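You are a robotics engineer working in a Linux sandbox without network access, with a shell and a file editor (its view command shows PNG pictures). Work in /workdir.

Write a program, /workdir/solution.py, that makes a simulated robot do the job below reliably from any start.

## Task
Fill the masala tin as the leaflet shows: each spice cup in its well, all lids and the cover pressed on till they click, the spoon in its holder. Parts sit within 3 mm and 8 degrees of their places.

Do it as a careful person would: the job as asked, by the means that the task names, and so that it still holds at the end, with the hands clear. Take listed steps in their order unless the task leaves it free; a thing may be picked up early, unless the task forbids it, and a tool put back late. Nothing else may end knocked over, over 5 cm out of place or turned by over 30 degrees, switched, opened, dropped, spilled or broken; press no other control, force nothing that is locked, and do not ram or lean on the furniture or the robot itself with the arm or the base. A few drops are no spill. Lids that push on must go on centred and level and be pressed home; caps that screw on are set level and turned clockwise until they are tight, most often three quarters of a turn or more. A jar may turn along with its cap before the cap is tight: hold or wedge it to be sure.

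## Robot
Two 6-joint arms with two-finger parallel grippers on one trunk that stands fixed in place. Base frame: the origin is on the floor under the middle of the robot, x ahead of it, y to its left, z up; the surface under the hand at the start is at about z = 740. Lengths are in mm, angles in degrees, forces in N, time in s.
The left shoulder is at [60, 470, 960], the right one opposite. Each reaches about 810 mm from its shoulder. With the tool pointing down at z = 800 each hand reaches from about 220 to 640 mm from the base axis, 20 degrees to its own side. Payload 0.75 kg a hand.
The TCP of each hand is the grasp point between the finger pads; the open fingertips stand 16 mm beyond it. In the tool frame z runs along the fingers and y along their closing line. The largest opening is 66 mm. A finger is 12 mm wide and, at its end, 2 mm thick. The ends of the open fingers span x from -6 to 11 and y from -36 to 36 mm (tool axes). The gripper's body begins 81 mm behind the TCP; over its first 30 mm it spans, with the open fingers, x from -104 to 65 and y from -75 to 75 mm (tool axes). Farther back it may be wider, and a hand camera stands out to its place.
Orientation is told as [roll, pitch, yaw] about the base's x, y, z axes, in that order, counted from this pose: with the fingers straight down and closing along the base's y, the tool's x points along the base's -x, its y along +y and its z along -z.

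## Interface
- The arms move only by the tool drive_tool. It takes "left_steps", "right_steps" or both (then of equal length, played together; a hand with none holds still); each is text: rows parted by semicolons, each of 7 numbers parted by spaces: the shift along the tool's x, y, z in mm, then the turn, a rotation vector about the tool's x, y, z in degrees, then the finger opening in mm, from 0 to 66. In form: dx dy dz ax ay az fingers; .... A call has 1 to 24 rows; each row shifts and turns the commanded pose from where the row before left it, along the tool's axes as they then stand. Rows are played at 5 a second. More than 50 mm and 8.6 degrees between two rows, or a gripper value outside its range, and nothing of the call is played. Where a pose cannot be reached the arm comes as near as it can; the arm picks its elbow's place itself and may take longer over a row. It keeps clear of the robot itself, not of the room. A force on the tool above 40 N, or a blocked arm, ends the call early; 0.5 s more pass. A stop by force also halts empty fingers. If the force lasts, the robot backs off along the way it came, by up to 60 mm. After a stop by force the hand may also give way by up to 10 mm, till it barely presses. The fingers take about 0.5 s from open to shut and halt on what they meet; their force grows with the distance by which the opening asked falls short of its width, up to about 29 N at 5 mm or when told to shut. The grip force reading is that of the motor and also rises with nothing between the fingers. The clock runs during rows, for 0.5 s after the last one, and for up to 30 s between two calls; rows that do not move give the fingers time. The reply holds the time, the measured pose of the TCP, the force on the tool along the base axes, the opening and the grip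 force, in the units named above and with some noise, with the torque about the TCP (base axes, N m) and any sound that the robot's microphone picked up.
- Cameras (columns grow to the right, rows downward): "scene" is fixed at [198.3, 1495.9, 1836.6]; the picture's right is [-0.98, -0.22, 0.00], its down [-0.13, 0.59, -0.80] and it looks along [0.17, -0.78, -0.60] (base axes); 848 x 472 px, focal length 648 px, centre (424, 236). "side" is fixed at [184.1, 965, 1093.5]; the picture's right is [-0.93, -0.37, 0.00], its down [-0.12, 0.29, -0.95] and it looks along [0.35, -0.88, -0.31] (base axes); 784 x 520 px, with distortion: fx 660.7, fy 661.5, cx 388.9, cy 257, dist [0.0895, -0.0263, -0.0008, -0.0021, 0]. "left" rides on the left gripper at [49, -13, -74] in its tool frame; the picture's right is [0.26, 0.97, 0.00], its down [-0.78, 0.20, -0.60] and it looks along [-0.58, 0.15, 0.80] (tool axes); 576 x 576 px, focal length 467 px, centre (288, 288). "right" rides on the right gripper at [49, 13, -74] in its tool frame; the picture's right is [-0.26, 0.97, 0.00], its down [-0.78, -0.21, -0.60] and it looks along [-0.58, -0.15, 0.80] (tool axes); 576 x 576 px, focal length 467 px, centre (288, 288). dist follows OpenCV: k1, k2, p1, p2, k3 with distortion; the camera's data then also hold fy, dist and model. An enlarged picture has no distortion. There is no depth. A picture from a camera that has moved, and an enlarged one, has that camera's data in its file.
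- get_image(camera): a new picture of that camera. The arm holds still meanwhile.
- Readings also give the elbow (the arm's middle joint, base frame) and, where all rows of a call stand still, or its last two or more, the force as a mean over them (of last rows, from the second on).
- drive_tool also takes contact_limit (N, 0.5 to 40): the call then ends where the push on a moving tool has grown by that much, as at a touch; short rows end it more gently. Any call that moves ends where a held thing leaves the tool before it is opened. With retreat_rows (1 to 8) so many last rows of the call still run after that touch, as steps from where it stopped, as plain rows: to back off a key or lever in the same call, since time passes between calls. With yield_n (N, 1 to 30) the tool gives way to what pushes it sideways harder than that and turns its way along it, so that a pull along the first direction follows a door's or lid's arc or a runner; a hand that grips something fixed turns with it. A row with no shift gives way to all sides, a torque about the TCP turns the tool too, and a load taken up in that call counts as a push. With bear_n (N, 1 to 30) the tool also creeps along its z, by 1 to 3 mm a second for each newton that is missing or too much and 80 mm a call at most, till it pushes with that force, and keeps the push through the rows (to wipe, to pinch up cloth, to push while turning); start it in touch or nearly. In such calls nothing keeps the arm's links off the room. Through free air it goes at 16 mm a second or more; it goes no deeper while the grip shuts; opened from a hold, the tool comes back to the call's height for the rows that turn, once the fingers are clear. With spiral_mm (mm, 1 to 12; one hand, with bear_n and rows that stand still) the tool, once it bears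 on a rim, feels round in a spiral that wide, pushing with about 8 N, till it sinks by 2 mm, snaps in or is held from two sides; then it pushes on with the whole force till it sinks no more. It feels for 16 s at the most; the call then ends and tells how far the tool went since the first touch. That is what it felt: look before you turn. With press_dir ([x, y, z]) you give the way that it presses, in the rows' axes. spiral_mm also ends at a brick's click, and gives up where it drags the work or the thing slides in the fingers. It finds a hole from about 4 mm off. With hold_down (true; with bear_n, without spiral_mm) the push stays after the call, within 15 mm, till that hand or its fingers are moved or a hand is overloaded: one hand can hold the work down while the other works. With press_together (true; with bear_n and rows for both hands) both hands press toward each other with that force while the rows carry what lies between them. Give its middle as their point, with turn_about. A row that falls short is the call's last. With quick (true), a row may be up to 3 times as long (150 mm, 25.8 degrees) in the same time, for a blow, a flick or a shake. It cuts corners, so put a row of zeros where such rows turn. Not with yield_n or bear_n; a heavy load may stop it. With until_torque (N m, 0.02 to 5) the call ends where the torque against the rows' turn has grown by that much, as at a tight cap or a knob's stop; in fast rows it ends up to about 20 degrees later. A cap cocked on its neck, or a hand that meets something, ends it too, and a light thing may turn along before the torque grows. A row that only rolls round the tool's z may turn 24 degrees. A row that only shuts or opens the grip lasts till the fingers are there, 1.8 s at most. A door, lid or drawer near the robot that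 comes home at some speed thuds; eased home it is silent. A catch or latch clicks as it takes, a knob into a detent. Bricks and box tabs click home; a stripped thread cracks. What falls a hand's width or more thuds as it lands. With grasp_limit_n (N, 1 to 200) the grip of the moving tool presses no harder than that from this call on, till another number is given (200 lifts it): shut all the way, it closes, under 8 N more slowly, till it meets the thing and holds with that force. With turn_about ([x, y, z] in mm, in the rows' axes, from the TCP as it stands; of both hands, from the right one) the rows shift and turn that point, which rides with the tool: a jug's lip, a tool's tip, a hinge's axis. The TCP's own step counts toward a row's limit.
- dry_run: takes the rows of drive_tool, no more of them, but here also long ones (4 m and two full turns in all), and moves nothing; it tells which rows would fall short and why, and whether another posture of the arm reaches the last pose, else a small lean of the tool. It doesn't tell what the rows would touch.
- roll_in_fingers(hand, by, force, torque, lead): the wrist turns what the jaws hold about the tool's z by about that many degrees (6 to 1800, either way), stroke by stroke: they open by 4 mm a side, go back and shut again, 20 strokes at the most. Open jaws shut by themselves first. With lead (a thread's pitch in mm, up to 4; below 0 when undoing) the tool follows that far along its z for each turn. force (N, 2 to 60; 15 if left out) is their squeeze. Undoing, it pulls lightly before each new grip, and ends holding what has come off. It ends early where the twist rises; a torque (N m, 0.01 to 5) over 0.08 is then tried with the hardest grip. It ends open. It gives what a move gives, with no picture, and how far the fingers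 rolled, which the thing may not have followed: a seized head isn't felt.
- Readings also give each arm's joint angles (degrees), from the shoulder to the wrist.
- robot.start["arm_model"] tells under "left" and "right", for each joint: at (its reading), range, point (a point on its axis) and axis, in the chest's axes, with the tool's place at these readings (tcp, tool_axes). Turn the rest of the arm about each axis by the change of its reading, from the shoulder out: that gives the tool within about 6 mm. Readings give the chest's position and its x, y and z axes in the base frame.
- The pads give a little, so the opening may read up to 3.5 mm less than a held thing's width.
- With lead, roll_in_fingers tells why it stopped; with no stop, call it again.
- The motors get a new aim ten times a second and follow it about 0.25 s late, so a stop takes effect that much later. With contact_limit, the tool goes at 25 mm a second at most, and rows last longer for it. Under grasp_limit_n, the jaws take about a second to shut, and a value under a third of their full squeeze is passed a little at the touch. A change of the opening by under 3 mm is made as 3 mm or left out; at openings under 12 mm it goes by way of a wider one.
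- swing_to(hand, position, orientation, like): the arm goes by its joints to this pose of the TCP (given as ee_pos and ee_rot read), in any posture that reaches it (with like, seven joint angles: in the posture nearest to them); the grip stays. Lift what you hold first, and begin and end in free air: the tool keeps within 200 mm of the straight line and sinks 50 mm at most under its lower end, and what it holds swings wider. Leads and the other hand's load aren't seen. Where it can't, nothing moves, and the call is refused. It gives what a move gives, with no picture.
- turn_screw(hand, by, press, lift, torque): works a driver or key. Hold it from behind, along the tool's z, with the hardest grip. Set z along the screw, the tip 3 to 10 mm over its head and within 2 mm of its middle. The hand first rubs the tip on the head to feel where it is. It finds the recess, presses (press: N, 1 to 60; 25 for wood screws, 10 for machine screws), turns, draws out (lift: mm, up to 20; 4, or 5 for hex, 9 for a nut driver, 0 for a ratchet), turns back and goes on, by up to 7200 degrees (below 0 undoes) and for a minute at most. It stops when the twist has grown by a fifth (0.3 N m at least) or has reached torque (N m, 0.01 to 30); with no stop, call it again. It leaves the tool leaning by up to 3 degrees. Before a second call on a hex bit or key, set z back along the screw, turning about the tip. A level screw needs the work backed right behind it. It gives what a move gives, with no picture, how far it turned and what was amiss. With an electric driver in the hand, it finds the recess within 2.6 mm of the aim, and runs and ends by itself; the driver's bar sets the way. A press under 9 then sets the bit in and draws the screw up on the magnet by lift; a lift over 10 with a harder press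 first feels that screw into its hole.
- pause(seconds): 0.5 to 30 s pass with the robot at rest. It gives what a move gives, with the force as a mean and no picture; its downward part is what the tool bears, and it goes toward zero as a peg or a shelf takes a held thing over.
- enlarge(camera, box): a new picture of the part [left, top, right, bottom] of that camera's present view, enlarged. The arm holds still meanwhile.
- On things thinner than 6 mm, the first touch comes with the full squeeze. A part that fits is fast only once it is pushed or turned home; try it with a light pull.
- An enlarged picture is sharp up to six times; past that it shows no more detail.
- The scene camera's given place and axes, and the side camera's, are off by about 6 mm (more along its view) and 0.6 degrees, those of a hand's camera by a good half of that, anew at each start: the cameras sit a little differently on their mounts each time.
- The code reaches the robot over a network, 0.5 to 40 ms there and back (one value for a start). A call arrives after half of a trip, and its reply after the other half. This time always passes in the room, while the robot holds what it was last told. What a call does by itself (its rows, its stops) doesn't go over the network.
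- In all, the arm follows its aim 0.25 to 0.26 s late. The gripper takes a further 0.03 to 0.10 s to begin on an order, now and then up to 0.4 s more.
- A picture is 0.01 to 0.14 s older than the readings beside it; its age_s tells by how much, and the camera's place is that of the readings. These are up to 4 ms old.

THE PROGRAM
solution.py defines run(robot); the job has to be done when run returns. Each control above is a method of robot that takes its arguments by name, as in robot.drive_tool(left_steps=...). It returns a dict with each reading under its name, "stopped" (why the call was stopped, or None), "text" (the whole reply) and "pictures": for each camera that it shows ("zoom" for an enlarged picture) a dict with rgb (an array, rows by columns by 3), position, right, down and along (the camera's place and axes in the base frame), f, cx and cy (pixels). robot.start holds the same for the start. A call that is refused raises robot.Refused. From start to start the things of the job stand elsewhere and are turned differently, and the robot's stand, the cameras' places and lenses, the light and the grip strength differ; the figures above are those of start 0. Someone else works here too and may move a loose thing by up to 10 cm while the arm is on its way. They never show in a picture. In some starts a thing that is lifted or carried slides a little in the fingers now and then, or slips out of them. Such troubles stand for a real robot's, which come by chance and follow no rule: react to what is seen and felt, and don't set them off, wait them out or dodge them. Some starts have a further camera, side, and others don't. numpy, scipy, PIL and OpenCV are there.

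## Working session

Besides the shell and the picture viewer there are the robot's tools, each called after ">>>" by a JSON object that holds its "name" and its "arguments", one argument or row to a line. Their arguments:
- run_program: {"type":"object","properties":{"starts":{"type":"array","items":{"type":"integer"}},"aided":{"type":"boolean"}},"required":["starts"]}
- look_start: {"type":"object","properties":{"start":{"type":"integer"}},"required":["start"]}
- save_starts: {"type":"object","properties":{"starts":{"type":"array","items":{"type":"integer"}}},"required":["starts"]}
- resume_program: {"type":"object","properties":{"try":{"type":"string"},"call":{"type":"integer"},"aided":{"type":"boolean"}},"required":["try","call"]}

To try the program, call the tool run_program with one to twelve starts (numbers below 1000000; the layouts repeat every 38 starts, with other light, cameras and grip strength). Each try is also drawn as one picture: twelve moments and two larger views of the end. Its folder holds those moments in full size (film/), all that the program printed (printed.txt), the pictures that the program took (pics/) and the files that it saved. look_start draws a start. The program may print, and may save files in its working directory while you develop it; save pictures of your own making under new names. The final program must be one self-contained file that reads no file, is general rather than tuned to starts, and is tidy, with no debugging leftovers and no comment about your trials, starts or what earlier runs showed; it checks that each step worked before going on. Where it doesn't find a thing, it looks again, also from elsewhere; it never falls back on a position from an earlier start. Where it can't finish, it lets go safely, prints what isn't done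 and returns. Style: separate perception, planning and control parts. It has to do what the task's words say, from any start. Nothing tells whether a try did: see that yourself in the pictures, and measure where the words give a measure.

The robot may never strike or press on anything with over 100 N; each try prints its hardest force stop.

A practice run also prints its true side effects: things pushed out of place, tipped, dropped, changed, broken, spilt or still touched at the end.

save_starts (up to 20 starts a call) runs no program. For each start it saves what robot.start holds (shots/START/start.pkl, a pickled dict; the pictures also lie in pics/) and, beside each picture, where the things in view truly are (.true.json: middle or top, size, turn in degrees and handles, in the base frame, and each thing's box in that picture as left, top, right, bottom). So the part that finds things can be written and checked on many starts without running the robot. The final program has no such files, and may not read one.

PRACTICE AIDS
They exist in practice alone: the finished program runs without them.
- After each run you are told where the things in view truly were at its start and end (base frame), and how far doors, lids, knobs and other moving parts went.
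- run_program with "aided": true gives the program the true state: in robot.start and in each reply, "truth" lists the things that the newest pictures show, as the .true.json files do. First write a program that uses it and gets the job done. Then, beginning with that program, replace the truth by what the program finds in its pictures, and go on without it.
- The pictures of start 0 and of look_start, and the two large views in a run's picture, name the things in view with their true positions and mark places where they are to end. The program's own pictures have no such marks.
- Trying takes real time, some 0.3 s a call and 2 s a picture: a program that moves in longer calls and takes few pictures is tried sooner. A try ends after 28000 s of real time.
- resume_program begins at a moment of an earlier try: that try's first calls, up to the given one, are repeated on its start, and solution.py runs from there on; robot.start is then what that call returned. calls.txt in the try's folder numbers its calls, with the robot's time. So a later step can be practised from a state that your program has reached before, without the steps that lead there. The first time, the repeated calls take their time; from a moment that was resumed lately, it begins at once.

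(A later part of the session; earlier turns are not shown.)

```bash
cd /workdir && cat src/22_shapes.py src/24_calibration.py
```

```text
# ---- The things of the job

WAITING, CARRIED, ARRIVED, LOWERED, SEATED, FALLEN = range(6)

TUMBLES = np.array([frame(axes=about_z(angle) @ about_x(slant)) for slant in range(0, 181, 15)
                    for angle in np.linspace(0, 360, int(24 * np.sin(np.radians(slant))) + 1, endpoint=False)])


class Thing:
    """Stands upright along its own z, within a cylinder of a radius that reaches below and above its origin."""
    name, radius, below, above = '', 0.0, 0.0, 0.0
    attitudes = [np.eye(3)] + [turn(15 * towards(angle)) for angle in range(0, 360, 60)]
    spread = (4, 4, 4, 4, 4, 0)
    least_support = 0.5
    close = (170, 200, 240, 300)  # distances for a close look

    def __init__(self):
        self.pose, self.state = None, WAITING
        self.middle = UP * (self.above - self.below) / 2

    def outline(self, eye):
        raise NotImplementedError

    def outline_under_hand(self, eye):
        return self.outline(eye)

    def marks(self, eye):
        """Points that show the thing's tint."""
        return (self.opaque[0][::4] + self.opaque[0].mean(0)) / 2

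    def spots(self, view):
        """Where a view may show the thing's origin while it stands upright."""
        raise NotImplementedError

    def sight(self, view, spot):
        """The thing as a view shows it near a spot; None if it isn't there."""
        attitudes = self.attitudes + ([self.pose[:3, :3]] if self.state == FALLEN else [])
        seen = best_fit(self.outline, view, [frame(spot, axes) for axes in attitudes], self.spread)
        return seen if seen.good(self.least_support, 0.45) else None

    @functools.lru_cache(maxsize=64)
    def sightings(self, view, fallen):
        """All that has the thing's shape in a view: upright or, if it may have fallen, lying any way."""
        found = [self.sight(view, spot) for spot in self.spots(view)]
        if fallen:
            rough = scan(self, view, TUMBLES @ frame(-self.middle), TABLE + np.array([12, 40, 68]), 150)
            for reach in (7, 4):
                rough = [fit(self.outline, [view], seen.pose, [reach] * 5 + [0], 30) for seen in rough]
                rough = plainest([seen for seen in rough if self.unlikeness(view, seen.pose) < 1
                                  and at(seen.pose, self.body)[:, 2].min() > TABLE - 12], 80)
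                rough = [rough[i] for i in distinct([at(seen.pose, [UP * 30, -UP * 30]) for seen in rough])][:16]
            found += rough
        return [seen for seen in found if seen and seen.good(self.least_support, 0.45)]

    def colour(self, view, pose):
        pixels = view.project(at(pose, self.marks(at(inverse(pose) @ view.pose))))
        pixels = pixels[view.shows(pixels)]
        return np.median(view.colours(pixels[None])[0], 0) if len(pixels) >= 12 else np.zeros(3)

    def unlikeness(self, view, pose):
        """Above 1 for something else with the same outline."""
        return off_colour(self.colour(view, pose), self.tint) / 2.5 if self.state == FALLEN else 0.0


class Cup(Thing):
    """Origin in the middle of the rim."""
    radius, below, above = 27.0, 36.0, 0.0
    tubes = [(0, 27, 0)]
    body = lathe((27, 0), (27, -14), (25.2, -36))
    opaque = [body]
    tints = {'cardamom': (110, 125, 68), 'rock salt': (167, 161, 155), 'chilli': (130, 49, 42),
             'turmeric': (164, 123, 35), 'cumin': (95, 71, 52), 'rose petal': (155, 79, 102), 'mustard': (53, 48, 46)}

    def __init__(self, spice):
        super().__init__()
        self.name, self.tint = spice + ' cup', self.tints[spice]

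    def outline(self, eye):
        spice = circle(25.8, -13.5, 40)
        band = np.vstack([circle(27, -5.4, 40), circle(27, -14.1, 40)])
        parts = [band[self.facing(band, eye)], spice[self.through_mouth(spice, eye, 24)]]
        if self.state != FALLEN or unit(eye)[2] > 0.75:
            parts += [circle(27, 0, 40, STEEL), hole(25.8, 0, 40, STEEL)]
        if self.state == FALLEN:
            rim, foot, sides = circle(27, 0, 40), circle(25.2, -35.8, 40), silhouette(self.body, eye, 48, ANY)
            parts += [rim[self.facing(rim, eye) | (eye[2] > 0)], sides[np.abs(sides[:, 5]) > 0.5],
                      foot[self.facing(foot, eye) | (eye[2] < -self.below)]]
        return np.vstack(parts)

    @staticmethod
    def facing(points, eye):
        return np.sum(unit(eye - points[:, :3])[:, :2] * points[:, :2], 1) > 8

    @staticmethod
    def through_mouth(points, eye, radius):
        return (norm(sight_at(points, eye, 0), axis=1) < radius) & (eye[2] > 0)

    def marks(self, eye):
        spice, band = lathe((6, -13.5), (12, -13.5), (18, -13.5)), lathe((27, -8), (27, -9.8), (27, -11.5))
        return max(spice[self.through_mouth(spice, eye, 22)], band[self.facing(band, eye)], key=len)

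    def spots(self, view):
        return circles_in(view, 26.5, TABLE + 41, 10)

    def unlikeness(self, view, pose):
        colour = self.colour(view, pose)
        own, least = off_colour(colour, self.tint), off_colour(colour, list(self.tints.values())).min()
        return own if np.isclose(own, least) else np.inf


class Lid(Thing):
    """Origin at the foot of the knob."""
    name, radius, below, above = 'lid', 28.0, 9.0, 13.0
    tint = (65, 65, 66)
    tubes = [(0, 28, 0), (0, 7.5, 13)]
    knob = lathe((6.5, 0), (7.5, 10.8), (6, 13))
    body = np.vstack([knob, lathe((28, -1), (24, -9))])
    opaque = [knob]

    def sight(self, view, spot):
        if self.state == SEATED:
            seen = best_fit(self.outline, view, [frame(spot)], (4, 4, 1, 2, 2, 0))
            return seen if seen.good(0.6) else None
        return super().sight(view, spot)

    def outline(self, eye):
        if self.state in (ARRIVED, LOWERED, SEATED):  # over steel the clear disc hardly shows
            return silhouette(self.knob, eye, 48, DARK)
        edge = circle(28, -0.4, 36) if self.state == FALLEN else circle(28, -0.4, 56, GREY)
        disc = np.vstack([edge, circle(23.3, -3.2, 20)])
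        return np.vstack([silhouette(self.knob, eye, 36, DARK), not_behind(disc, eye, np.zeros(3), 8, 13)])

    def spots(self, view):
        knobs = [spot - UP * 6 for spot in dark_spots(view, TABLE + 21, 20)]
        spots = knobs + circles_in(view, self.radius, TABLE + 15, 12)
        return [spots[i] for i in distinct(spots)]


class Cover(Thing):
    """Origin in the middle of the steel ring's top."""
    name, radius, below, above = 'cover', 102.0, 14.0, 20.0
    tint = (140, 105, 35)
    attitudes, spread = [np.eye(3)], (6, 6, 5, 2, 2, 0)
    close = (230, 280, 330)
    tubes = [(0, 102, 0), (0, 12.5, 20.5)]
    knob = lathe((9.6, 0), (12.5, 16.2), (11.1, 20.5))
    body = np.vstack([knob, lathe((102, 0), (102, -14))])
    opaque = [knob] + [lathe((83, 0), (103, 0), (103, -14)).reshape(3, 32, 3)[:, [i - 1, i]].reshape(6, 3)
                       for i in range(32)]

    def outline(self, eye):
        steel = np.vstack([circle(102, 0, 70), circle(84.25, 0, 70)])
        return np.vstack([steel, silhouette(self.knob, eye, 40, BRASS), circle(11.1, 20.5, 16)])

    def spots(self, view):
        return circles_in(view, 84.25, TABLE + 21, 2) + circles_in(view, 102, TABLE + 21, 2)


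class Spoon(Thing):
    """Origin in the middle of the bowl, which is wide along x and hollow towards -y."""
    name, radius, below, above = 'spoon', 11.0, 63.3, 14.0
    tint = Cover.tint
    attitudes, spread = [about_z(angle) for angle in range(0, 360, 45)], (4, 4, 3, 1.5, 1.5, 14)
    least_support = 0.53
    tubes = [(0, 11, 14)]
    handle = lathe((3.4, -63.3), (3.5, -22.3), (2, -13.3))
    bowl = np.vstack([ring(size, depth)[:, [0, 2, 1]] * [10.3, 1, 14]
                      for size, depth in ((1, -1.2), (0.75, 1.4), (0.4, 3))])
    stand = lathe((9, -63.3), (9, -45.3))
    body = np.vstack([handle, bowl])
    opaque = [handle, bowl]

    def outline(self, eye):
        if self.state == LOWERED:  # the cover may hide the rest
            return self.down_to(-36, eye)
        if self.state not in (WAITING, SEATED):
            return self.down_to(-np.inf, eye)
        outline = self.down_to(-41 if self.state == WAITING else -33, eye)
        outline[::2, 6] = BRASS
        stand = [clear_of(silhouette(self.stand, eye, 24, DARK), eye, self.handle)] if self.state == WAITING else []
        return np.vstack([outline, *stand])

    def outline_under_hand(self, eye):
        """Without the stand, in which the spoon may lean."""
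        return self.down_to({WAITING: -41, SEATED: -33}.get(self.state, -np.inf), eye)

    def down_to(self, height, eye):
        handle, end = silhouette(self.handle, eye, 48, ANY), circle(3.3, -self.below, 40)
        lower = np.vstack([handle[handle[:, 2] < -17], end[end[:, :2] @ unit(eye[:2]) > 1.5]])
        return np.vstack([clear_of(lower[lower[:, 2] > height], eye, self.bowl), silhouette(self.bowl, eye, 40, ANY)])

    def spots(self, view):
        return [spot + UP * 53 for spot in dark_spots(view, TABLE + 18, 12)]


class Tin(Thing):
    """Origin in the middle of its underside; x points to the spoon holder."""
    name, radius, below, above = 'tin', 98.0, 0.0, 64.0
    spread = (6, 6, 8, 2, 2, 5)
    least_support = 0.47
    tubes = [(96.7, 98, 64)]
    wells = np.vstack([np.zeros(3), 61.5 * towards(np.arange(30, 360, 60))])
    holder = np.array([116.0, 0.0, 36.0])
    seat_heights = {Cup: 40.0, Lid: 43.0, Cover: 66.5, Spoon: 71.8}

    def __init__(self):
        super().__init__()
        self.contents = {}  # things in their seats, with their poses in the tin's axes

    @property
    def attitudes(self):
        yaw = 0 if self.pose is None else heading(self.pose[:3, 0])
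        return [about_z(yaw + angle) for angle in range(-20, 31, 10)]

    def move(self, pose):
        self.pose = pose
        for thing, inside in self.contents.items():
            thing.pose = pose @ inside

    def seat(self, thing, well=0):
        """Where a thing belongs, in the tin's axes. A lid goes where its cup has come to stand."""
        place = self.holder if isinstance(thing, Spoon) else self.wells[well]
        if isinstance(thing, Lid):
            place = min(self.rims(), key=lambda rim: norm(rim - place))
        return frame([*place[:2], self.seat_heights[type(thing)]])

    def rims(self):
        return [at(inside) for thing, inside in self.contents.items() if isinstance(thing, Cup)]

    def outline(self, eye):
        rims = self.rims()
        empty = [well for well in self.wells if all(norm((rim - well)[:2]) > 10 for rim in rims)]
        inside = np.vstack([circle(*size, 20, ANY, well) for well in empty for size in ((28.4, 13.2), (28.8, 15.4))]
                           + [circle(radius, 0, 28, ANY, rim) for rim in rims for radius in (27, 25.8)])
        for rim in rims:
            inside = not_behind(inside, eye, rim, 27.5, 39)
        covered = any(isinstance(thing, Cover) for thing in self.contents)
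        inner, outer, top = (84.25, 102, self.seat_heights[Cover]) if covered else (96.7, 98, 64)
        return np.vstack([circle(outer, top, 90), circle(inner, top, 90), self.holder_outline(eye),
                          inside[norm(sight_at(inside, eye, top), axis=1) < inner - 2]])

    def spots(self, view):
        return [middle - UP * self.above for middle in circles_in(view, self.radius, TABLE + self.above, 2)]

    def holder_outline(self, eye):
        rings = [circle(*size, self.holder) for size in ((8.2, -1, 24, BRASS), (6, 0.5, 20, ANY), (4.3, -2.9, 16, DARK))]
        return not_behind(np.vstack(rings), eye, UP, 102, 66)


def finger_outline(width):
    """The edges of both open fingers, in the tool's axes."""
    corners = np.array([[-22.5, 5.7, -40], [-2.2, 0, 17], [7.5, 0.1, 17], [7.7, 2, 17], [13.4, 16, -13]])
    rows = []
    for a, b, count in ((1, 0, 16), (2, 1, 6), (3, 4, 12)):
        for t in np.linspace(0.12, 0.88, count):
            way = corners[b] - corners[a]
            rows.append(np.r_[corners[a] + t * way + [0, width / 2, 0], unit(way), DARK])
    return np.vstack([rows, np.array(rows) * [1, -1, 1, -1, 1, -1, 1]])


# ---- Calibration

class Calibration:
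    """Learns the arms' corrections from how their cameras see their own fingers and the standing tin."""

    EXPECTED = np.array([6, 6, 5, 0.4, 0.4, 0.5, 0.7, 1.2, 1.2, 2.5, 2.5, 2.5, 4, 4, 4, 0.4, 0.4, 0.4])

    def __init__(self, models):
        self.models = models
        self.records = []

    def add(self, view, seen, stand):
        """Sightings with the same stand show the tin in one and the same place; None stands for the fingers."""
        relative = inverse(view.pose) @ seen.pose
        least = np.repeat([0.35 * max(1, norm(at(relative)) / 280) ** 3, 0.12], 3)
        doubt = np.linalg.inv(4 * seen.information + 1e-6 * np.eye(6)) + np.diag(least ** 2)
        self.records.append((self.models.index(view.model), view.joints, stand, relative,
                             np.linalg.cholesky(np.linalg.inv(doubt)).T))

    def add_fingers(self, views):
        views = [view.from_tool() for view in views]
        for view in views:
            view.open = np.pad(np.ones_like(view.open)[2:-2, 2:-2], 2)
        seen = fit(lambda eye: finger_outline(views[0].width), views, np.eye(4), [3, 3, 4, 0.3, 0.3, 0.3], 200)
        note('fingers', views[0].model.side, round(seen.support, 2), at(seen.pose))  # DEV
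        if seen.good(0.35):
            self.add(views[0], seen, None)

    def solve(self):
        stands = {stand: level(self.models[i].tool(joints) @ self.models[i].mount @ relative)
                  for i, joints, stand, relative, _ in self.records if stand is not None}
        size = 18 * len(self.models)

        def misses(x):
            corrections = x[:size].reshape(-1, 18)
            models = [ArmModel(model.side, model.camera_axes, c) for model, c in zip(self.models, corrections)]
            places = {stand: nudged(pose, [a, b, 0, 0, 0, c])
                      for (stand, pose), (a, b, c) in zip(stands.items(), x[size:].reshape(-1, 3))}
            errors = list(corrections / self.EXPECTED)
            for i, joints, stand, relative, weight in self.records:
                expected = np.eye(4) if stand is None else inverse(models[i].tool(joints)) @ places[stand]
                step = inverse(models[i].mount @ relative) @ expected
                axes = step[:3, :3] @ about_z(-60 * round(heading(step[:3, 0]) / 60))
                error = weight @ np.r_[at(step), turn_vector(axes)]
                errors.append(error / (1 + error @ error / 25) ** 0.3)
            return np.concatenate(errors)

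        start = np.concatenate([model.correction for model in self.models] + [np.zeros(3 * len(stands))])
        result = least_squares(misses, start, xtol=1e-3, max_nfev=15)
        for model, correction in zip(self.models, result.x[:size].reshape(-1, 18)):
            model.correct(correction)
        note('calibration', result.x[:size].round(1), norm(result.fun[size:].reshape(-1, 6), axis=1).round(1))  # DEV
```

```bash
cd /workdir && cat src/26_scene.py src/30_planning.py
```

```text
# ---- The scene

class Scene:
    """Where the things are, what is bare table, and what else stands up from it."""

    def __init__(self):
        self.tin, self.cover, self.spoon = Tin(), Cover(), Spoon()
        self.cups = {well: Cup(spice) for spice, well in LEAFLET}
        self.lids = [Lid() for _ in LEAFLET]
        self.groups = [list(self.cups.values()), self.lids, [self.cover], [self.spoon]]
        self.holder_known = False  # the wells look the same every sixth of a turn; only the holder tells the turn
        self.edge = np.inf  # x of the table's near edge
        self.room = np.zeros(GRID.shape[:2])
        self.easel = np.empty((0, 5))

    def known(self, but=()):
        things = itertools.chain([self.tin], *self.groups)
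        return [thing for thing in things if thing.pose is not None and thing not in but]

    def under(self, seat):
        return [cup for cup in self.cups.values() if cup.pose is not None and apart(cup.pose, seat) < 10]

    def find(self, things, views):
        """Looks all over some views for things of one kind. Tells whether all were found."""
        found, fallen = [], things[0].state == FALLEN
        sightings = [(view, seen) for view in views for seen in things[0].sightings(view, fallen)]
        for thing in things:
            taken = [other for other in self.known(but=things) + found if type(other) is type(thing)]
            if thing.name == 'rock salt cup' and not fallen:  # from one side an empty steel well looks just like it
                taken.append(self.tin)
            options = {}
            for view, seen in sightings:
                unlikeness = thing.unlikeness(view, seen.pose)
                if unlikeness >= 1:
                    continue
                if fallen:
                    middle = at(seen.pose, thing.middle)
                    if all(norm(middle - at(other.pose, other.middle)) > 14 for other in taken):
                        support = borne_out(thing.outline, views, seen.pose)
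                        if support > 0.5:
                            options[seen] = support - 0.1 * unlikeness - apart(seen.pose, thing.pose) / 4000
                elif all(apart(seen.pose, other.pose) > other.radius + 8 for other in taken):
                    options[seen] = seen.score - 0.2 * unlikeness - gap(view.pose, seen.pose)[0] / 2500
            self.options = options  # DEV
            if options:
                thing.pose = max(options, key=options.get).pose
                found.append(thing)
            note('  find', thing.name, len(options), options and at(thing.pose).round())  # DEV
        return len(found) == len(things)

    @staticmethod
    def locate(thing, view):
        """Brings a thing's pose up to date if a view shows it about where it was. Tells whether it does."""
        seen = thing.sight(view, at(thing.pose))
        note('  locate', thing.name, seen and (round(seen.support, 2), at(seen.pose), round(tilt(seen.pose), 1)))  # DEV
        if not seen or thing.unlikeness(view, seen.pose) >= 1:
            return False
        expected = gap(seen.pose, thing.pose)[0] < 4 and angle_between(seen.pose[:3, 2], thing.pose[:3, 2]) < 4
        if expected or seen.support > thing.least_support + 0.08:
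            thing.pose = seen.pose
            return True
        return False

    def track_tin(self, view, spread=(3, 3, 2, 0.5, 0.5, 1.5)):
        """Brings the tin's pose up to date from a view, and gives the sighting; None if the view doesn't show it."""
        tin = self.tin
        seen = fit(tin.outline, [view], level(tin.pose), spread)
        note('  tin', round(seen.support, 2), round(seen.share, 2), at(seen.pose), round(heading(seen.pose[:3, 0]), 1), round(tilt(seen.pose), 1))  # DEV
        if not seen.good(0.45, 0.05):
            sightings = [tin.sight(view, spot) for spot in [at(tin.pose), *tin.spots(view)]]
            seen = max(filter(None, sightings), key=lambda sighting: sighting.score, default=None)
            note('  tin again', seen and (round(seen.support, 2), round(seen.share, 2), at(seen.pose), round(heading(seen.pose[:3, 0]), 1)))  # DEV
            if not seen:
                return None
        distance, angle = gap(seen.pose, tin.pose)
        self.holder_known &= distance < 25 and angle < 12
        tin.move(seen.pose)
        for pose in () if self.holder_known else seen.pose @ spun(range(0, 360, 60)):
            if len(tin.holder_outline(at(inverse(pose) @ view.pose))) > 35:
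                if fit(tin.holder_outline, [view], pose, (1, 1, 0.3, 0, 0, 0), 12).good(0.45, 0.8):
                    tin.move(pose)
                    self.holder_known = True
                    note('  holder', heading(pose[:3, 0]))  # DEV
        return seen

    def map_table(self, views):
        """Tells bare wood from the mats, the floor and the leaflet on its easel."""
        in_view, seen, wood, paper = np.zeros((4, *GRID.shape[:2]))
        for view in map(copy.copy, views):
            in_view += view.from_above(TABLE)[1]
            for thing in self.known():
                view.hide(at(thing.pose, lathe(*((thing.radius + 5, z) for z in (-thing.below, thing.above)))))
            view.hide(at(self.tin.pose, Tin.holder + lathe((14, 0), (14, -36))))
            colours, shown = view.from_above(TABLE)
            red, green, blue = np.moveaxis(np.log((colours + 3) / (WOOD + 3)), -1, 0)
            warmth, light = red - blue, (red + green + blue) / 3
            seen += shown
            wood += shown & (warmth > -0.2) & (warmth < 0.4) & (light > -0.9)
            paper += shown & (warmth < -0.3) & (red - green > -0.4) & (light > 0)
        blocked = cv2.morphologyEx(np.uint8((in_view == 0) | (wood < 0.5 * seen)), cv2.MORPH_OPEN, np.ones((4, 4)))
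        edge = np.argmax(blocked[:, np.abs(GRID[0, :, 1]) < 550].mean(1) < 0.25)
        self.edge = GRID[edge, 0, 0]
        blocked[:edge + 8] = 0
        self.room = cv2.distanceTransform(np.pad(1 - blocked[1:-1, 1:-1], 1), cv2.DIST_L2, 0) * CELL
        leaflet = np.uint8((paper > 0.5 * seen) & (wood == 0) & (GRID[..., 0] > self.tin.pose[0, 3]))
        leaflet = cv2.morphologyEx(leaflet, cv2.MORPH_CLOSE, np.ones((25, 25)))
        leaflet = cv2.morphologyEx(leaflet, cv2.MORPH_OPEN, np.ones((9, 75)))
        heights = np.minimum(1.3 * CELL * np.cumsum(np.maximum.accumulate(leaflet, 0), 0), 240)[::12, ::12]
        self.easel = np.array([(x, y, -np.inf, 17, TABLE + height) for (x, y, _), height
                               in zip(GRID[::12, ::12][heights > 0], heights[heights > 0])]).reshape(-1, 5)

    def room_at(self, points, but=()):
        """How far places on the table are from the mats and from all else on it."""
        cells = np.clip(np.rint((points - GRID[0, 0])[..., :2] / CELL).astype(int), 0, np.subtract(self.room.shape, 1))
        rooms = [norm((points - at(thing.pose))[..., :2], axis=-1) - thing.radius - 8 for thing in self.known(but)]
        return np.min([self.room[cells[..., 0], cells[..., 1]], *rooms], 0)

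    def columns(self, but=()):
        """All that stands on the table as upright tubes: x, y, inner and outer radius, top."""
        rows = [(*at(self.tin.pose, Tin.holder)[:2], -np.inf, 8, TABLE + 36)]
        for thing in self.known(but):
            for inner, outer, height in thing.tubes:
                x, y, top = at(thing.pose, UP * height)
                rows.append((x, y, inner or -np.inf, outer, top + outer * np.sin(np.radians(tilt(thing.pose)))))
        return np.vstack([rows, self.easel])


def pose_in_hand(thing, view, held):
    """How a thing lies between the fingers now, given how it lay before; None if it isn't there."""
    view = view.from_tool()
    spreads = np.array([(0.3, 0.2, 0.3, 0.5, 1, 0), (3, 0.7, 3, 1.5, 6, 0), (1, 0.4, 1, 1, 3, 0)])
    if abs(held[1, 0]) > 0.7:  # the fingers close along the thing's x
        spreads = spreads[:, [1, 0, 2, 4, 3, 5]]
    same = fit(thing.outline, [view], held, spreads[0], 12)
    slid = fit(thing.outline, [view], held, spreads[1], 300)
    slid = fit(thing.outline, [view], slid.pose, spreads[2], 30)
    note('  in hand', round(same.support, 2), round(slid.support, 2), round(slid.share, 2), at(held), at(slid.pose), turn_vector((inverse(held) @ slid.pose)[:3, :3]))  # DEV
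    if thing.state in (ARRIVED, LOWERED) and same.support > max(slid.support - 0.1, 0.4):
        return held
    return slid.pose if slid.support > 0.4 else None


# =============================================================================
# Planning
# =============================================================================

TRAVEL_HEIGHT = TABLE + 100  # above all things of the job
FINGERTIPS = np.array([2.5, 0.0, 16.0])
HALF_WIDTH = 725.0  # of the room that the hands may use
BULGES = np.array([(0, 55, -104, 40), (0, -55, -104, 40), (45, 15, -88, 30), (45, -15, -88, 30), (-84, 0, -112, 32),
                   (0, 0, -200, 45)])


class Hold(NamedTuple):
    """The fingers close across a thing's axis, and the hand leans about their closing line."""
    height: float  # of the grip, from the thing's origin
    bite: float  # how far the fingertips reach past the grip
    width: float  # the opening as it reads while the thing is held
    opening: float  # on the way to the grip
    release: float  # the opening that lets go
    squeeze: float  # N
    leans: tuple = tuple(range(-48, 49, 4))  # off the thing's axis
    sides: tuple = (0,)  # turns about the thing's axis


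class Seating(NamedTuple):
    entry: float  # how far the thing sinks from the mouth of its seat
    drop: float  # how far above its seat it is let go
    press: float  # N at the most, until it clicks


class Plan(NamedTuple):
    cost: float
    tool: np.ndarray  # the tool's pose at the grip
    held: np.ndarray  # the thing's pose in the tool's axes
    hold: Hold
    direct: bool  # or else by way of a free spot on the table, to be gripped anew there


# The first hold of each kind is the usual one; the others are for what has fallen or lies far away.
ALL_ROUND = tuple(range(-164, 165, 4))
HOLDS = {Cup: [Hold(-5, 6, 53, 66, 58, 14), Hold(-18, 6, 53, 66, 66, 14, ALL_ROUND)],
         Lid: [Hold(10.8, 8, 13.5, 40, 26, 200), Hold(-1, 4, 55, 66, 66, 14, ALL_ROUND)],
         Cover: [Hold(16, 13, 23, 50, 45, 200)],
         Spoon: [Hold(0.7, 8, 4, 34, 24, 200, tuple(range(-48, 9, 4)), (0, 180)),
                 Hold(0, 3, 19.5, 40, 30, 200, tuple(range(-136, 137, 4)), (90, 270))]}
SEATINGS = {Cup: Seating(12, 2, 0), Lid: Seating(6, 0, 28), Cover: Seating(13, 1, 32), Spoon: Seating(28, 4, 0)}
DETOUR = 4.0  # the cost of a second grip
HOPELESS = 36.0


def hand_spheres(opening):
    """The hand as spheres in the tool's axes: x, y, z and radius."""
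    finger = [(2.5 + side * (4 + flare * h), opening / 2 + 1 + back * h, 16 - h, 1)
              for h in (0, 5, 10, 18, 26, 34, 42) for side in (-1, 1) for flare, back in ((0.33, 0), (0.2, 0.47))]
    half = np.array(finger + [(0, opening / 2 + 16, -60, 30), (0, 20, -104, 40)])
    return np.vstack([half, half * [1, -1, 1, 1], BULGES, (-50, 0, -112, 32), (0, 0, -150, 58), (0, 0, -190, 58)])


def spheres_at(tools, spheres):
    return np.swapaxes(tools[..., :3, :3] @ spheres[:, :3].T + tools[..., :3, 3:], -1, -2)


def clearance(beside, over):
    """Distance from a block, given how far a point is beside it and over it."""
    return np.hypot(np.maximum(beside, 0), np.maximum(over, 0)) + np.minimum(np.maximum(beside, over), 0)


def crowding(columns, tools, opening):
    """0 where the hand is well clear of the table and of some columns, and the more the nearer it comes."""
    spheres = hand_spheres(opening)
    x, y, z = np.moveaxis(spheres_at(tools, spheres), -1, 0)
    clear = z - TABLE - 2
    for column_x, column_y, inner, outer, top in columns:
        if x.min() - 160 < column_x < x.max() + 160 and y.min() - 160 < column_y < y.max() + 160:
            out = np.hypot(x - column_x, y - column_y)
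            within = np.hypot(tools[..., 0, 3:] - column_x, tools[..., 1, 3:] - column_y) < inner
            beside = np.where(within, np.maximum(out - outer - 20, inner - out), out - outer)
            clear = np.minimum(clear, clearance(beside, z - top))
    least = np.min(clear - spheres[:, 3], -1)
    return (np.maximum(6 - least, 0) / 4) ** 2 + np.maximum(14 - least, 0) / 40


def strain(model, tools):
    """How near tool poses come to the joints' limits, to dead points, to the robot and to the unseen room beside it.

    It is 0 when at ease, and infinite when beyond.
    """
    q = model.joints(tools)
    room = np.minimum(q - [-60, -60, 22, -130, 16, -168], [110, 68, 165, 130, 123, 168] - q) / [5, 5, 16, 60, 25, 15]
    points = spheres_at(tools, BULGES)
    body = np.minimum(clearance(points[..., 0] - 220, points[..., 2] - 832),
                      clearance(model.distance(points) - 110, points[..., 2] - 915))
    around = np.minimum((body - BULGES[:, 3] - 5) / 20, (HALF_WIDTH - np.abs(points[..., 1]) - BULGES[:, 3]) / 60)
    room = np.concatenate([room, around.min(-1, keepdims=True)], -1)
    return np.where(np.all(room > 0, -1), np.sum(np.clip(1 - room, 0, 1) ** 2, -1), np.inf)


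def effort(model, tools, joints):
    """The largest turn of a joint on the way to tool poses, in right angles."""
    return np.nan_to_num(np.abs(model.joints(tools) - joints), nan=1e3).max(-1) / 90


def awkwardness(arm, columns, tools, opening):
    """The cost of working at tool poses and of coming down to them."""
    model, above = arm.model, shifted(tools, UP * 90)
    costs = strain(model, tools) + strain(model, above) + 0.1 * effort(model, tools, arm.joints)
    costs[effort(model, tools, model.joints(above)) > 0.7] = np.inf
    within = np.isfinite(costs)
    if within.any():
        costs[within] += crowding(columns, tools[within], opening)
    return costs


class Grips:
    """All the grips of one hold on a thing, as poses of the tool in the thing's axes."""

    def __init__(self, thing, hold=None):
        self.thing, self.hold = thing, hold or HOLDS[type(thing)][0]
        self.round = not isinstance(thing, Spoon)
        self.leans, sides = np.array(list(itertools.product(self.hold.leans, self.hold.sides))).T
        pads = frame(UP * self.hold.bite - FINGERTIPS)
        self.tools = np.array([frame(UP * self.hold.height, about_z(side) @ about_y(lean) @ FINGERS_DOWN) @ pads
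                               for lean, side in zip(self.leans, sides)])
        if self.round:
            self.costs = (self.leans / np.where(self.leans > 0, 40, 30)) ** 2
        else:
            self.costs = (self.leans / 50) ** 2 + (self.leans < -30)

    def picking(self, arm, scene):
        """For each grip: its cost where the thing lies, and the tool's pose. Shutting fingers turn the spoon."""
        spins = np.arange(0, 360, 6) if self.round else np.arange(-36, 37, 4)
        tools = (self.thing.pose @ spun(spins))[:, None] @ self.tools
        costs = awkwardness(arm, scene.columns(but=[self.thing]), tools, self.hold.opening)
        costs += (2 * tools[..., 2, 1]) ** 4 + (0 if self.round else (spins[:, None] / 36) ** 2)
        return costs.min(0), tools[costs.argmin(0), np.arange(len(self.tools))]

    def placing(self, arm, scene, seat, held=None):
        """For each grip, or for the way the thing is held: the cost at a seat, and the turn on it."""
        spins = np.arange(-180, 180, 4 if self.round else 2)
        seats = shifted(seat, UP * SEATINGS[type(self.thing)].drop) @ spun(spins)
        tools = seats[:, None] @ (self.tools if held is None else inverse(held)[None])
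        costs = awkwardness(arm, scene.columns(but=[self.thing, *scene.under(seat)]), tools, self.hold.release)
        if self.round:  # from the outer side the camera sees more of the tin
            costs -= tools[..., :2, 0] @ (at(seat) - at(scene.tin.pose))[:2].clip(-62, 62) / 400
        else:
            costs += np.minimum((spins / 2.5) ** 2, 7 + np.abs(spins) / 90)[:, None]
        return costs.min(0) + (self.costs if held is None else 0), spins[costs.argmin(0)]


def plan_grip(arm, scene, thing, seat):
    """The best way for an arm to take a thing towards its seat."""
    plans = []
    for rank, hold in enumerate(HOLDS[type(thing)]):
        grips = Grips(thing, hold)
        picking, tools = grips.picking(arm, scene)
        ways = {}
        if rank == 0 or not grips.round:
            ways[True] = placing = grips.placing(arm, scene, seat)[0]
        detour = (1 if grips.round else 3) * DETOUR + rank + min(placing.min(), 5)
        ways[False] = detour + np.maximum(np.abs(grips.leans) - 40, 0) / 20
        for direct, onwards in ways.items():
            i = np.argmin(picking + onwards)
            plans.append(Plan(picking[i] + onwards[i], tools[i], inverse(grips.tools[i]), hold, direct))
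        if plans[0].cost < DETOUR:
            break
    return min(plans, key=lambda plan: plan.cost)


def approach(thing, plan):
    """The tool's pose over a grip, with the fingertips just clear of the thing."""
    closing = plan.tool[:3, 1]
    way = unit(UP - closing[2] * closing)
    top = np.max((at(thing.pose, thing.body) - at(thing.pose, UP * plan.hold.height)) @ way)
    return shifted(plan.tool, way * (top + plan.hold.bite + 10))


def share_out(arms, scene, lids, seats):
    """For each seat the lid that suits it best, all in all."""
    costs = np.full((len(seats), len(lids)), 1e3)
    for arm in arms:
        picking = np.array([Grips(lid).picking(arm, scene)[0] for lid in lids])
        placing = np.array([Grips(Lid()).placing(arm, scene, seat)[0] for seat in seats])
        costs = np.minimum(costs, np.min(placing[:, None] + picking, -1))
    note('lid costs', costs.round(1))  # DEV
    return {seat: lids[lid] for seat, lid in zip(*linear_sum_assignment(costs))}


def viewpoints(model, target, distances, pixel=(288, 200), focal=467.0):
    """Tool poses from which the hand's camera has a point at a pixel, and their lines of sight."""
    ray = model.mount[:3, :3] @ unit(np.r_[np.subtract(pixel, 288), focal])
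    angles = list(itertools.product(range(-48, 49, 8), range(-24, 25, 12), range(0, 360, 15)))
    turns = np.tile(frame(target), (len(angles), 1, 1))
    turns[:, :3, :3] = Rotation.from_euler('yxz', angles, degrees=True).as_matrix() @ FINGERS_DOWN
    tools = np.vstack([turns @ frame(-at(model.mount) - ray * distance) for distance in distances])
    tools = tools[np.isfinite(strain(model, tools))]
    return tools, tools[:, :3, :3] @ ray


def seat_in_view(model, tool, mouth):
    """The tool pose, moved towards its camera's side until that sees a seat's mouth."""
    tools = [shifted(tool, towards(heading(tool[:3, 0])) * shift) for shift in range(0, 121, 10)]
    rays = [unit(at(inverse(tool @ model.mount), mouth)) for tool in tools]
    return min(zip(tools, rays), key=lambda pair: strain(model, pair[0]) / 10 + max(-pair[1][1], 0.38))[0]


def lift_needed(scene, tools, spheres):
    """By how much tool poses have to be raised for the hand and its load to pass over everything."""
    x, y, z = np.moveaxis(spheres_at(tools, spheres), -1, 0)
    needed = np.full(z.shape, TRAVEL_HEIGHT)
    for column_x, column_y, _, outer, top in scene.easel[scene.easel[:, 0] < x.max() + 100]:
        near = np.hypot(x - column_x, y - column_y) < outer + spheres[:, 3] + 10
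        needed[near] = np.maximum(needed[near], top + 10)
    return np.max(needed + spheres[:, 3] - z, -1).clip(0)


def route(model, scene, start, goal, spheres, loaded):
    """Joint positions from one place to another: high enough, and without tipping a load more than need be."""
    parts = np.linspace(0, 1, int(np.abs(goal - start).max() / 2) + 3)
    tools = np.array([model.tool(start + (goal - start) * t) for t in parts])
    if loaded:
        ups = np.outer(1 - parts, tools[0, 2, :3]) + np.outer(parts, tools[-1, 2, :3])
        tools = np.array([frame(at(tool, -UP * model.HAND), swing(tool[:3, :3] @ up, UP) @ tool[:3, :3])
                          for tool, up in zip(tools, ups)]) @ frame(UP * model.HAND)
    tools[:, 2, 3] += lift_needed(scene, tools, spheres)
    tools = np.array([model.tool(start), *tools, model.tool(goal)])
    joints = model.joints(tools)
    usable = np.isfinite(joints).all(1)
    tools, joints = tools[usable], np.clip(joints[usable], model.LOWEST + 1.5, model.HIGHEST - 1.5)
    rows = np.cumsum([0] + [max(distance / 36, angle / 7.5) for distance, angle in map(gap, tools, tools[1:])])
    count = int(rows[-1]) + 1
    marks = np.r_[0.4, np.arange(1, count), count - 0.3, count] / count * rows[-1]
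    return np.array([np.interp(marks, rows, column) for column in joints.T]).T


def better_place_for_tin(models, scene):
    """The spot, with a clear straight way to it, where the arms reach the tin best; None if it may stay."""
    here = at(scene.tin.pose)
    spots = np.vstack([here, GRID[::2, ::2][norm(GRID[::2, ::2, :2] - here[:2], axis=-1) < 300] + UP * TABLE])
    ways = here + np.linspace(0, 1, 16)[:, None, None] * (spots - here)
    holder = at(scene.tin.pose, Tin.holder) - here
    along = [scene.tin, *scene.tin.contents]
    room = np.minimum(scene.room_at(ways, but=along) - Tin.radius, scene.room_at(ways + holder, but=along) - 8)
    free = (spots[:, 0] > scene.edge + Tin.radius) & (room[-1] > 10) & np.all(room >= np.minimum(room[0] - 2, 10), 0)
    left, right = (model.distance(spots) for model in models)
    costs = np.hypot(np.maximum(left - 500, 0), np.maximum(right - 540, 0)) + 0.02 * norm(spots - here, axis=1)
    best = np.argmin(np.where(free, costs, np.inf))
    note('tin place', here, spots[best], costs[0], costs[best], left[best], right[best])  # DEV
    return spots[best] if free[best] and costs[0] > costs[best] + 25 else None


def drag_poses(arm, scene, spot):
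    """Cost, start and end of a stroke in which the narrow fingers pull the tin to a spot by its inner wall."""
    tin = scene.tin
    stroke = frame(at(tin.pose), about_z(heading(spot - at(tin.pose))))
    hands = [(abs(lean) / 15, about_z(side) @ about_y(lean) @ FINGERS_DOWN)
             for lean in range(-20, 21, 5) for side in (0, 180)]
    starts = np.array([stroke @ frame([72, 0, 48], axes) @ frame(-FINGERTIPS) for _, axes in hands])
    ends = shifted(starts, spot - at(tin.pose) + 14 * stroke[:3, 0])
    costs = [cost for cost, _ in hands] + awkwardness(arm, scene.columns(), starts, 14) + strain(arm.model, ends)
    i = np.argmin(costs)
    return costs[i], starts[i], ends[i]


def laying_pose(arm, scene):
    """The tool pose that sets an arm's load on the bare table, as upright as can be or, the spoon, as flat."""
    thing = arm.load
    hands = np.array([frame(axes=about_z(angle) @ about_y(lean) @ FINGERS_DOWN)
                      for angle in range(0, 360, 20) for lean in range(-52, 53, 4)])
    bodies = spheres_at(hands @ arm.held, thing.body)
    hands[:, :3, 3] = -np.c_[bodies[..., :2].mean(1), bodies[..., 2].min(1) - 2]
    tilts = np.abs([tilt(pose) - 90 * isinstance(thing, Spoon) for pose in hands @ arm.held])
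    spots = GRID[::16, ::16].reshape(-1, 3) + UP * TABLE
    room = np.minimum(scene.room_at(spots, but=[thing]), spots[:, 0] - scene.edge) - thing.radius
    costs = np.abs(arm.model.distance(spots) - 400) / 200 + np.maximum(60 - room, 0) / 40
    options = [(np.inf, None)]
    for i in [i for i in np.argsort(costs) if room[i] > 18][:50]:
        tools = shifted(hands, spots[i])
        totals = costs[i] + tilts / 10 + awkwardness(arm, scene.columns(but=[thing]), tools, 66)
        options.append((totals.min(), tools[totals.argmin()]))
    return min(options, key=lambda option: option[0])[1]
```

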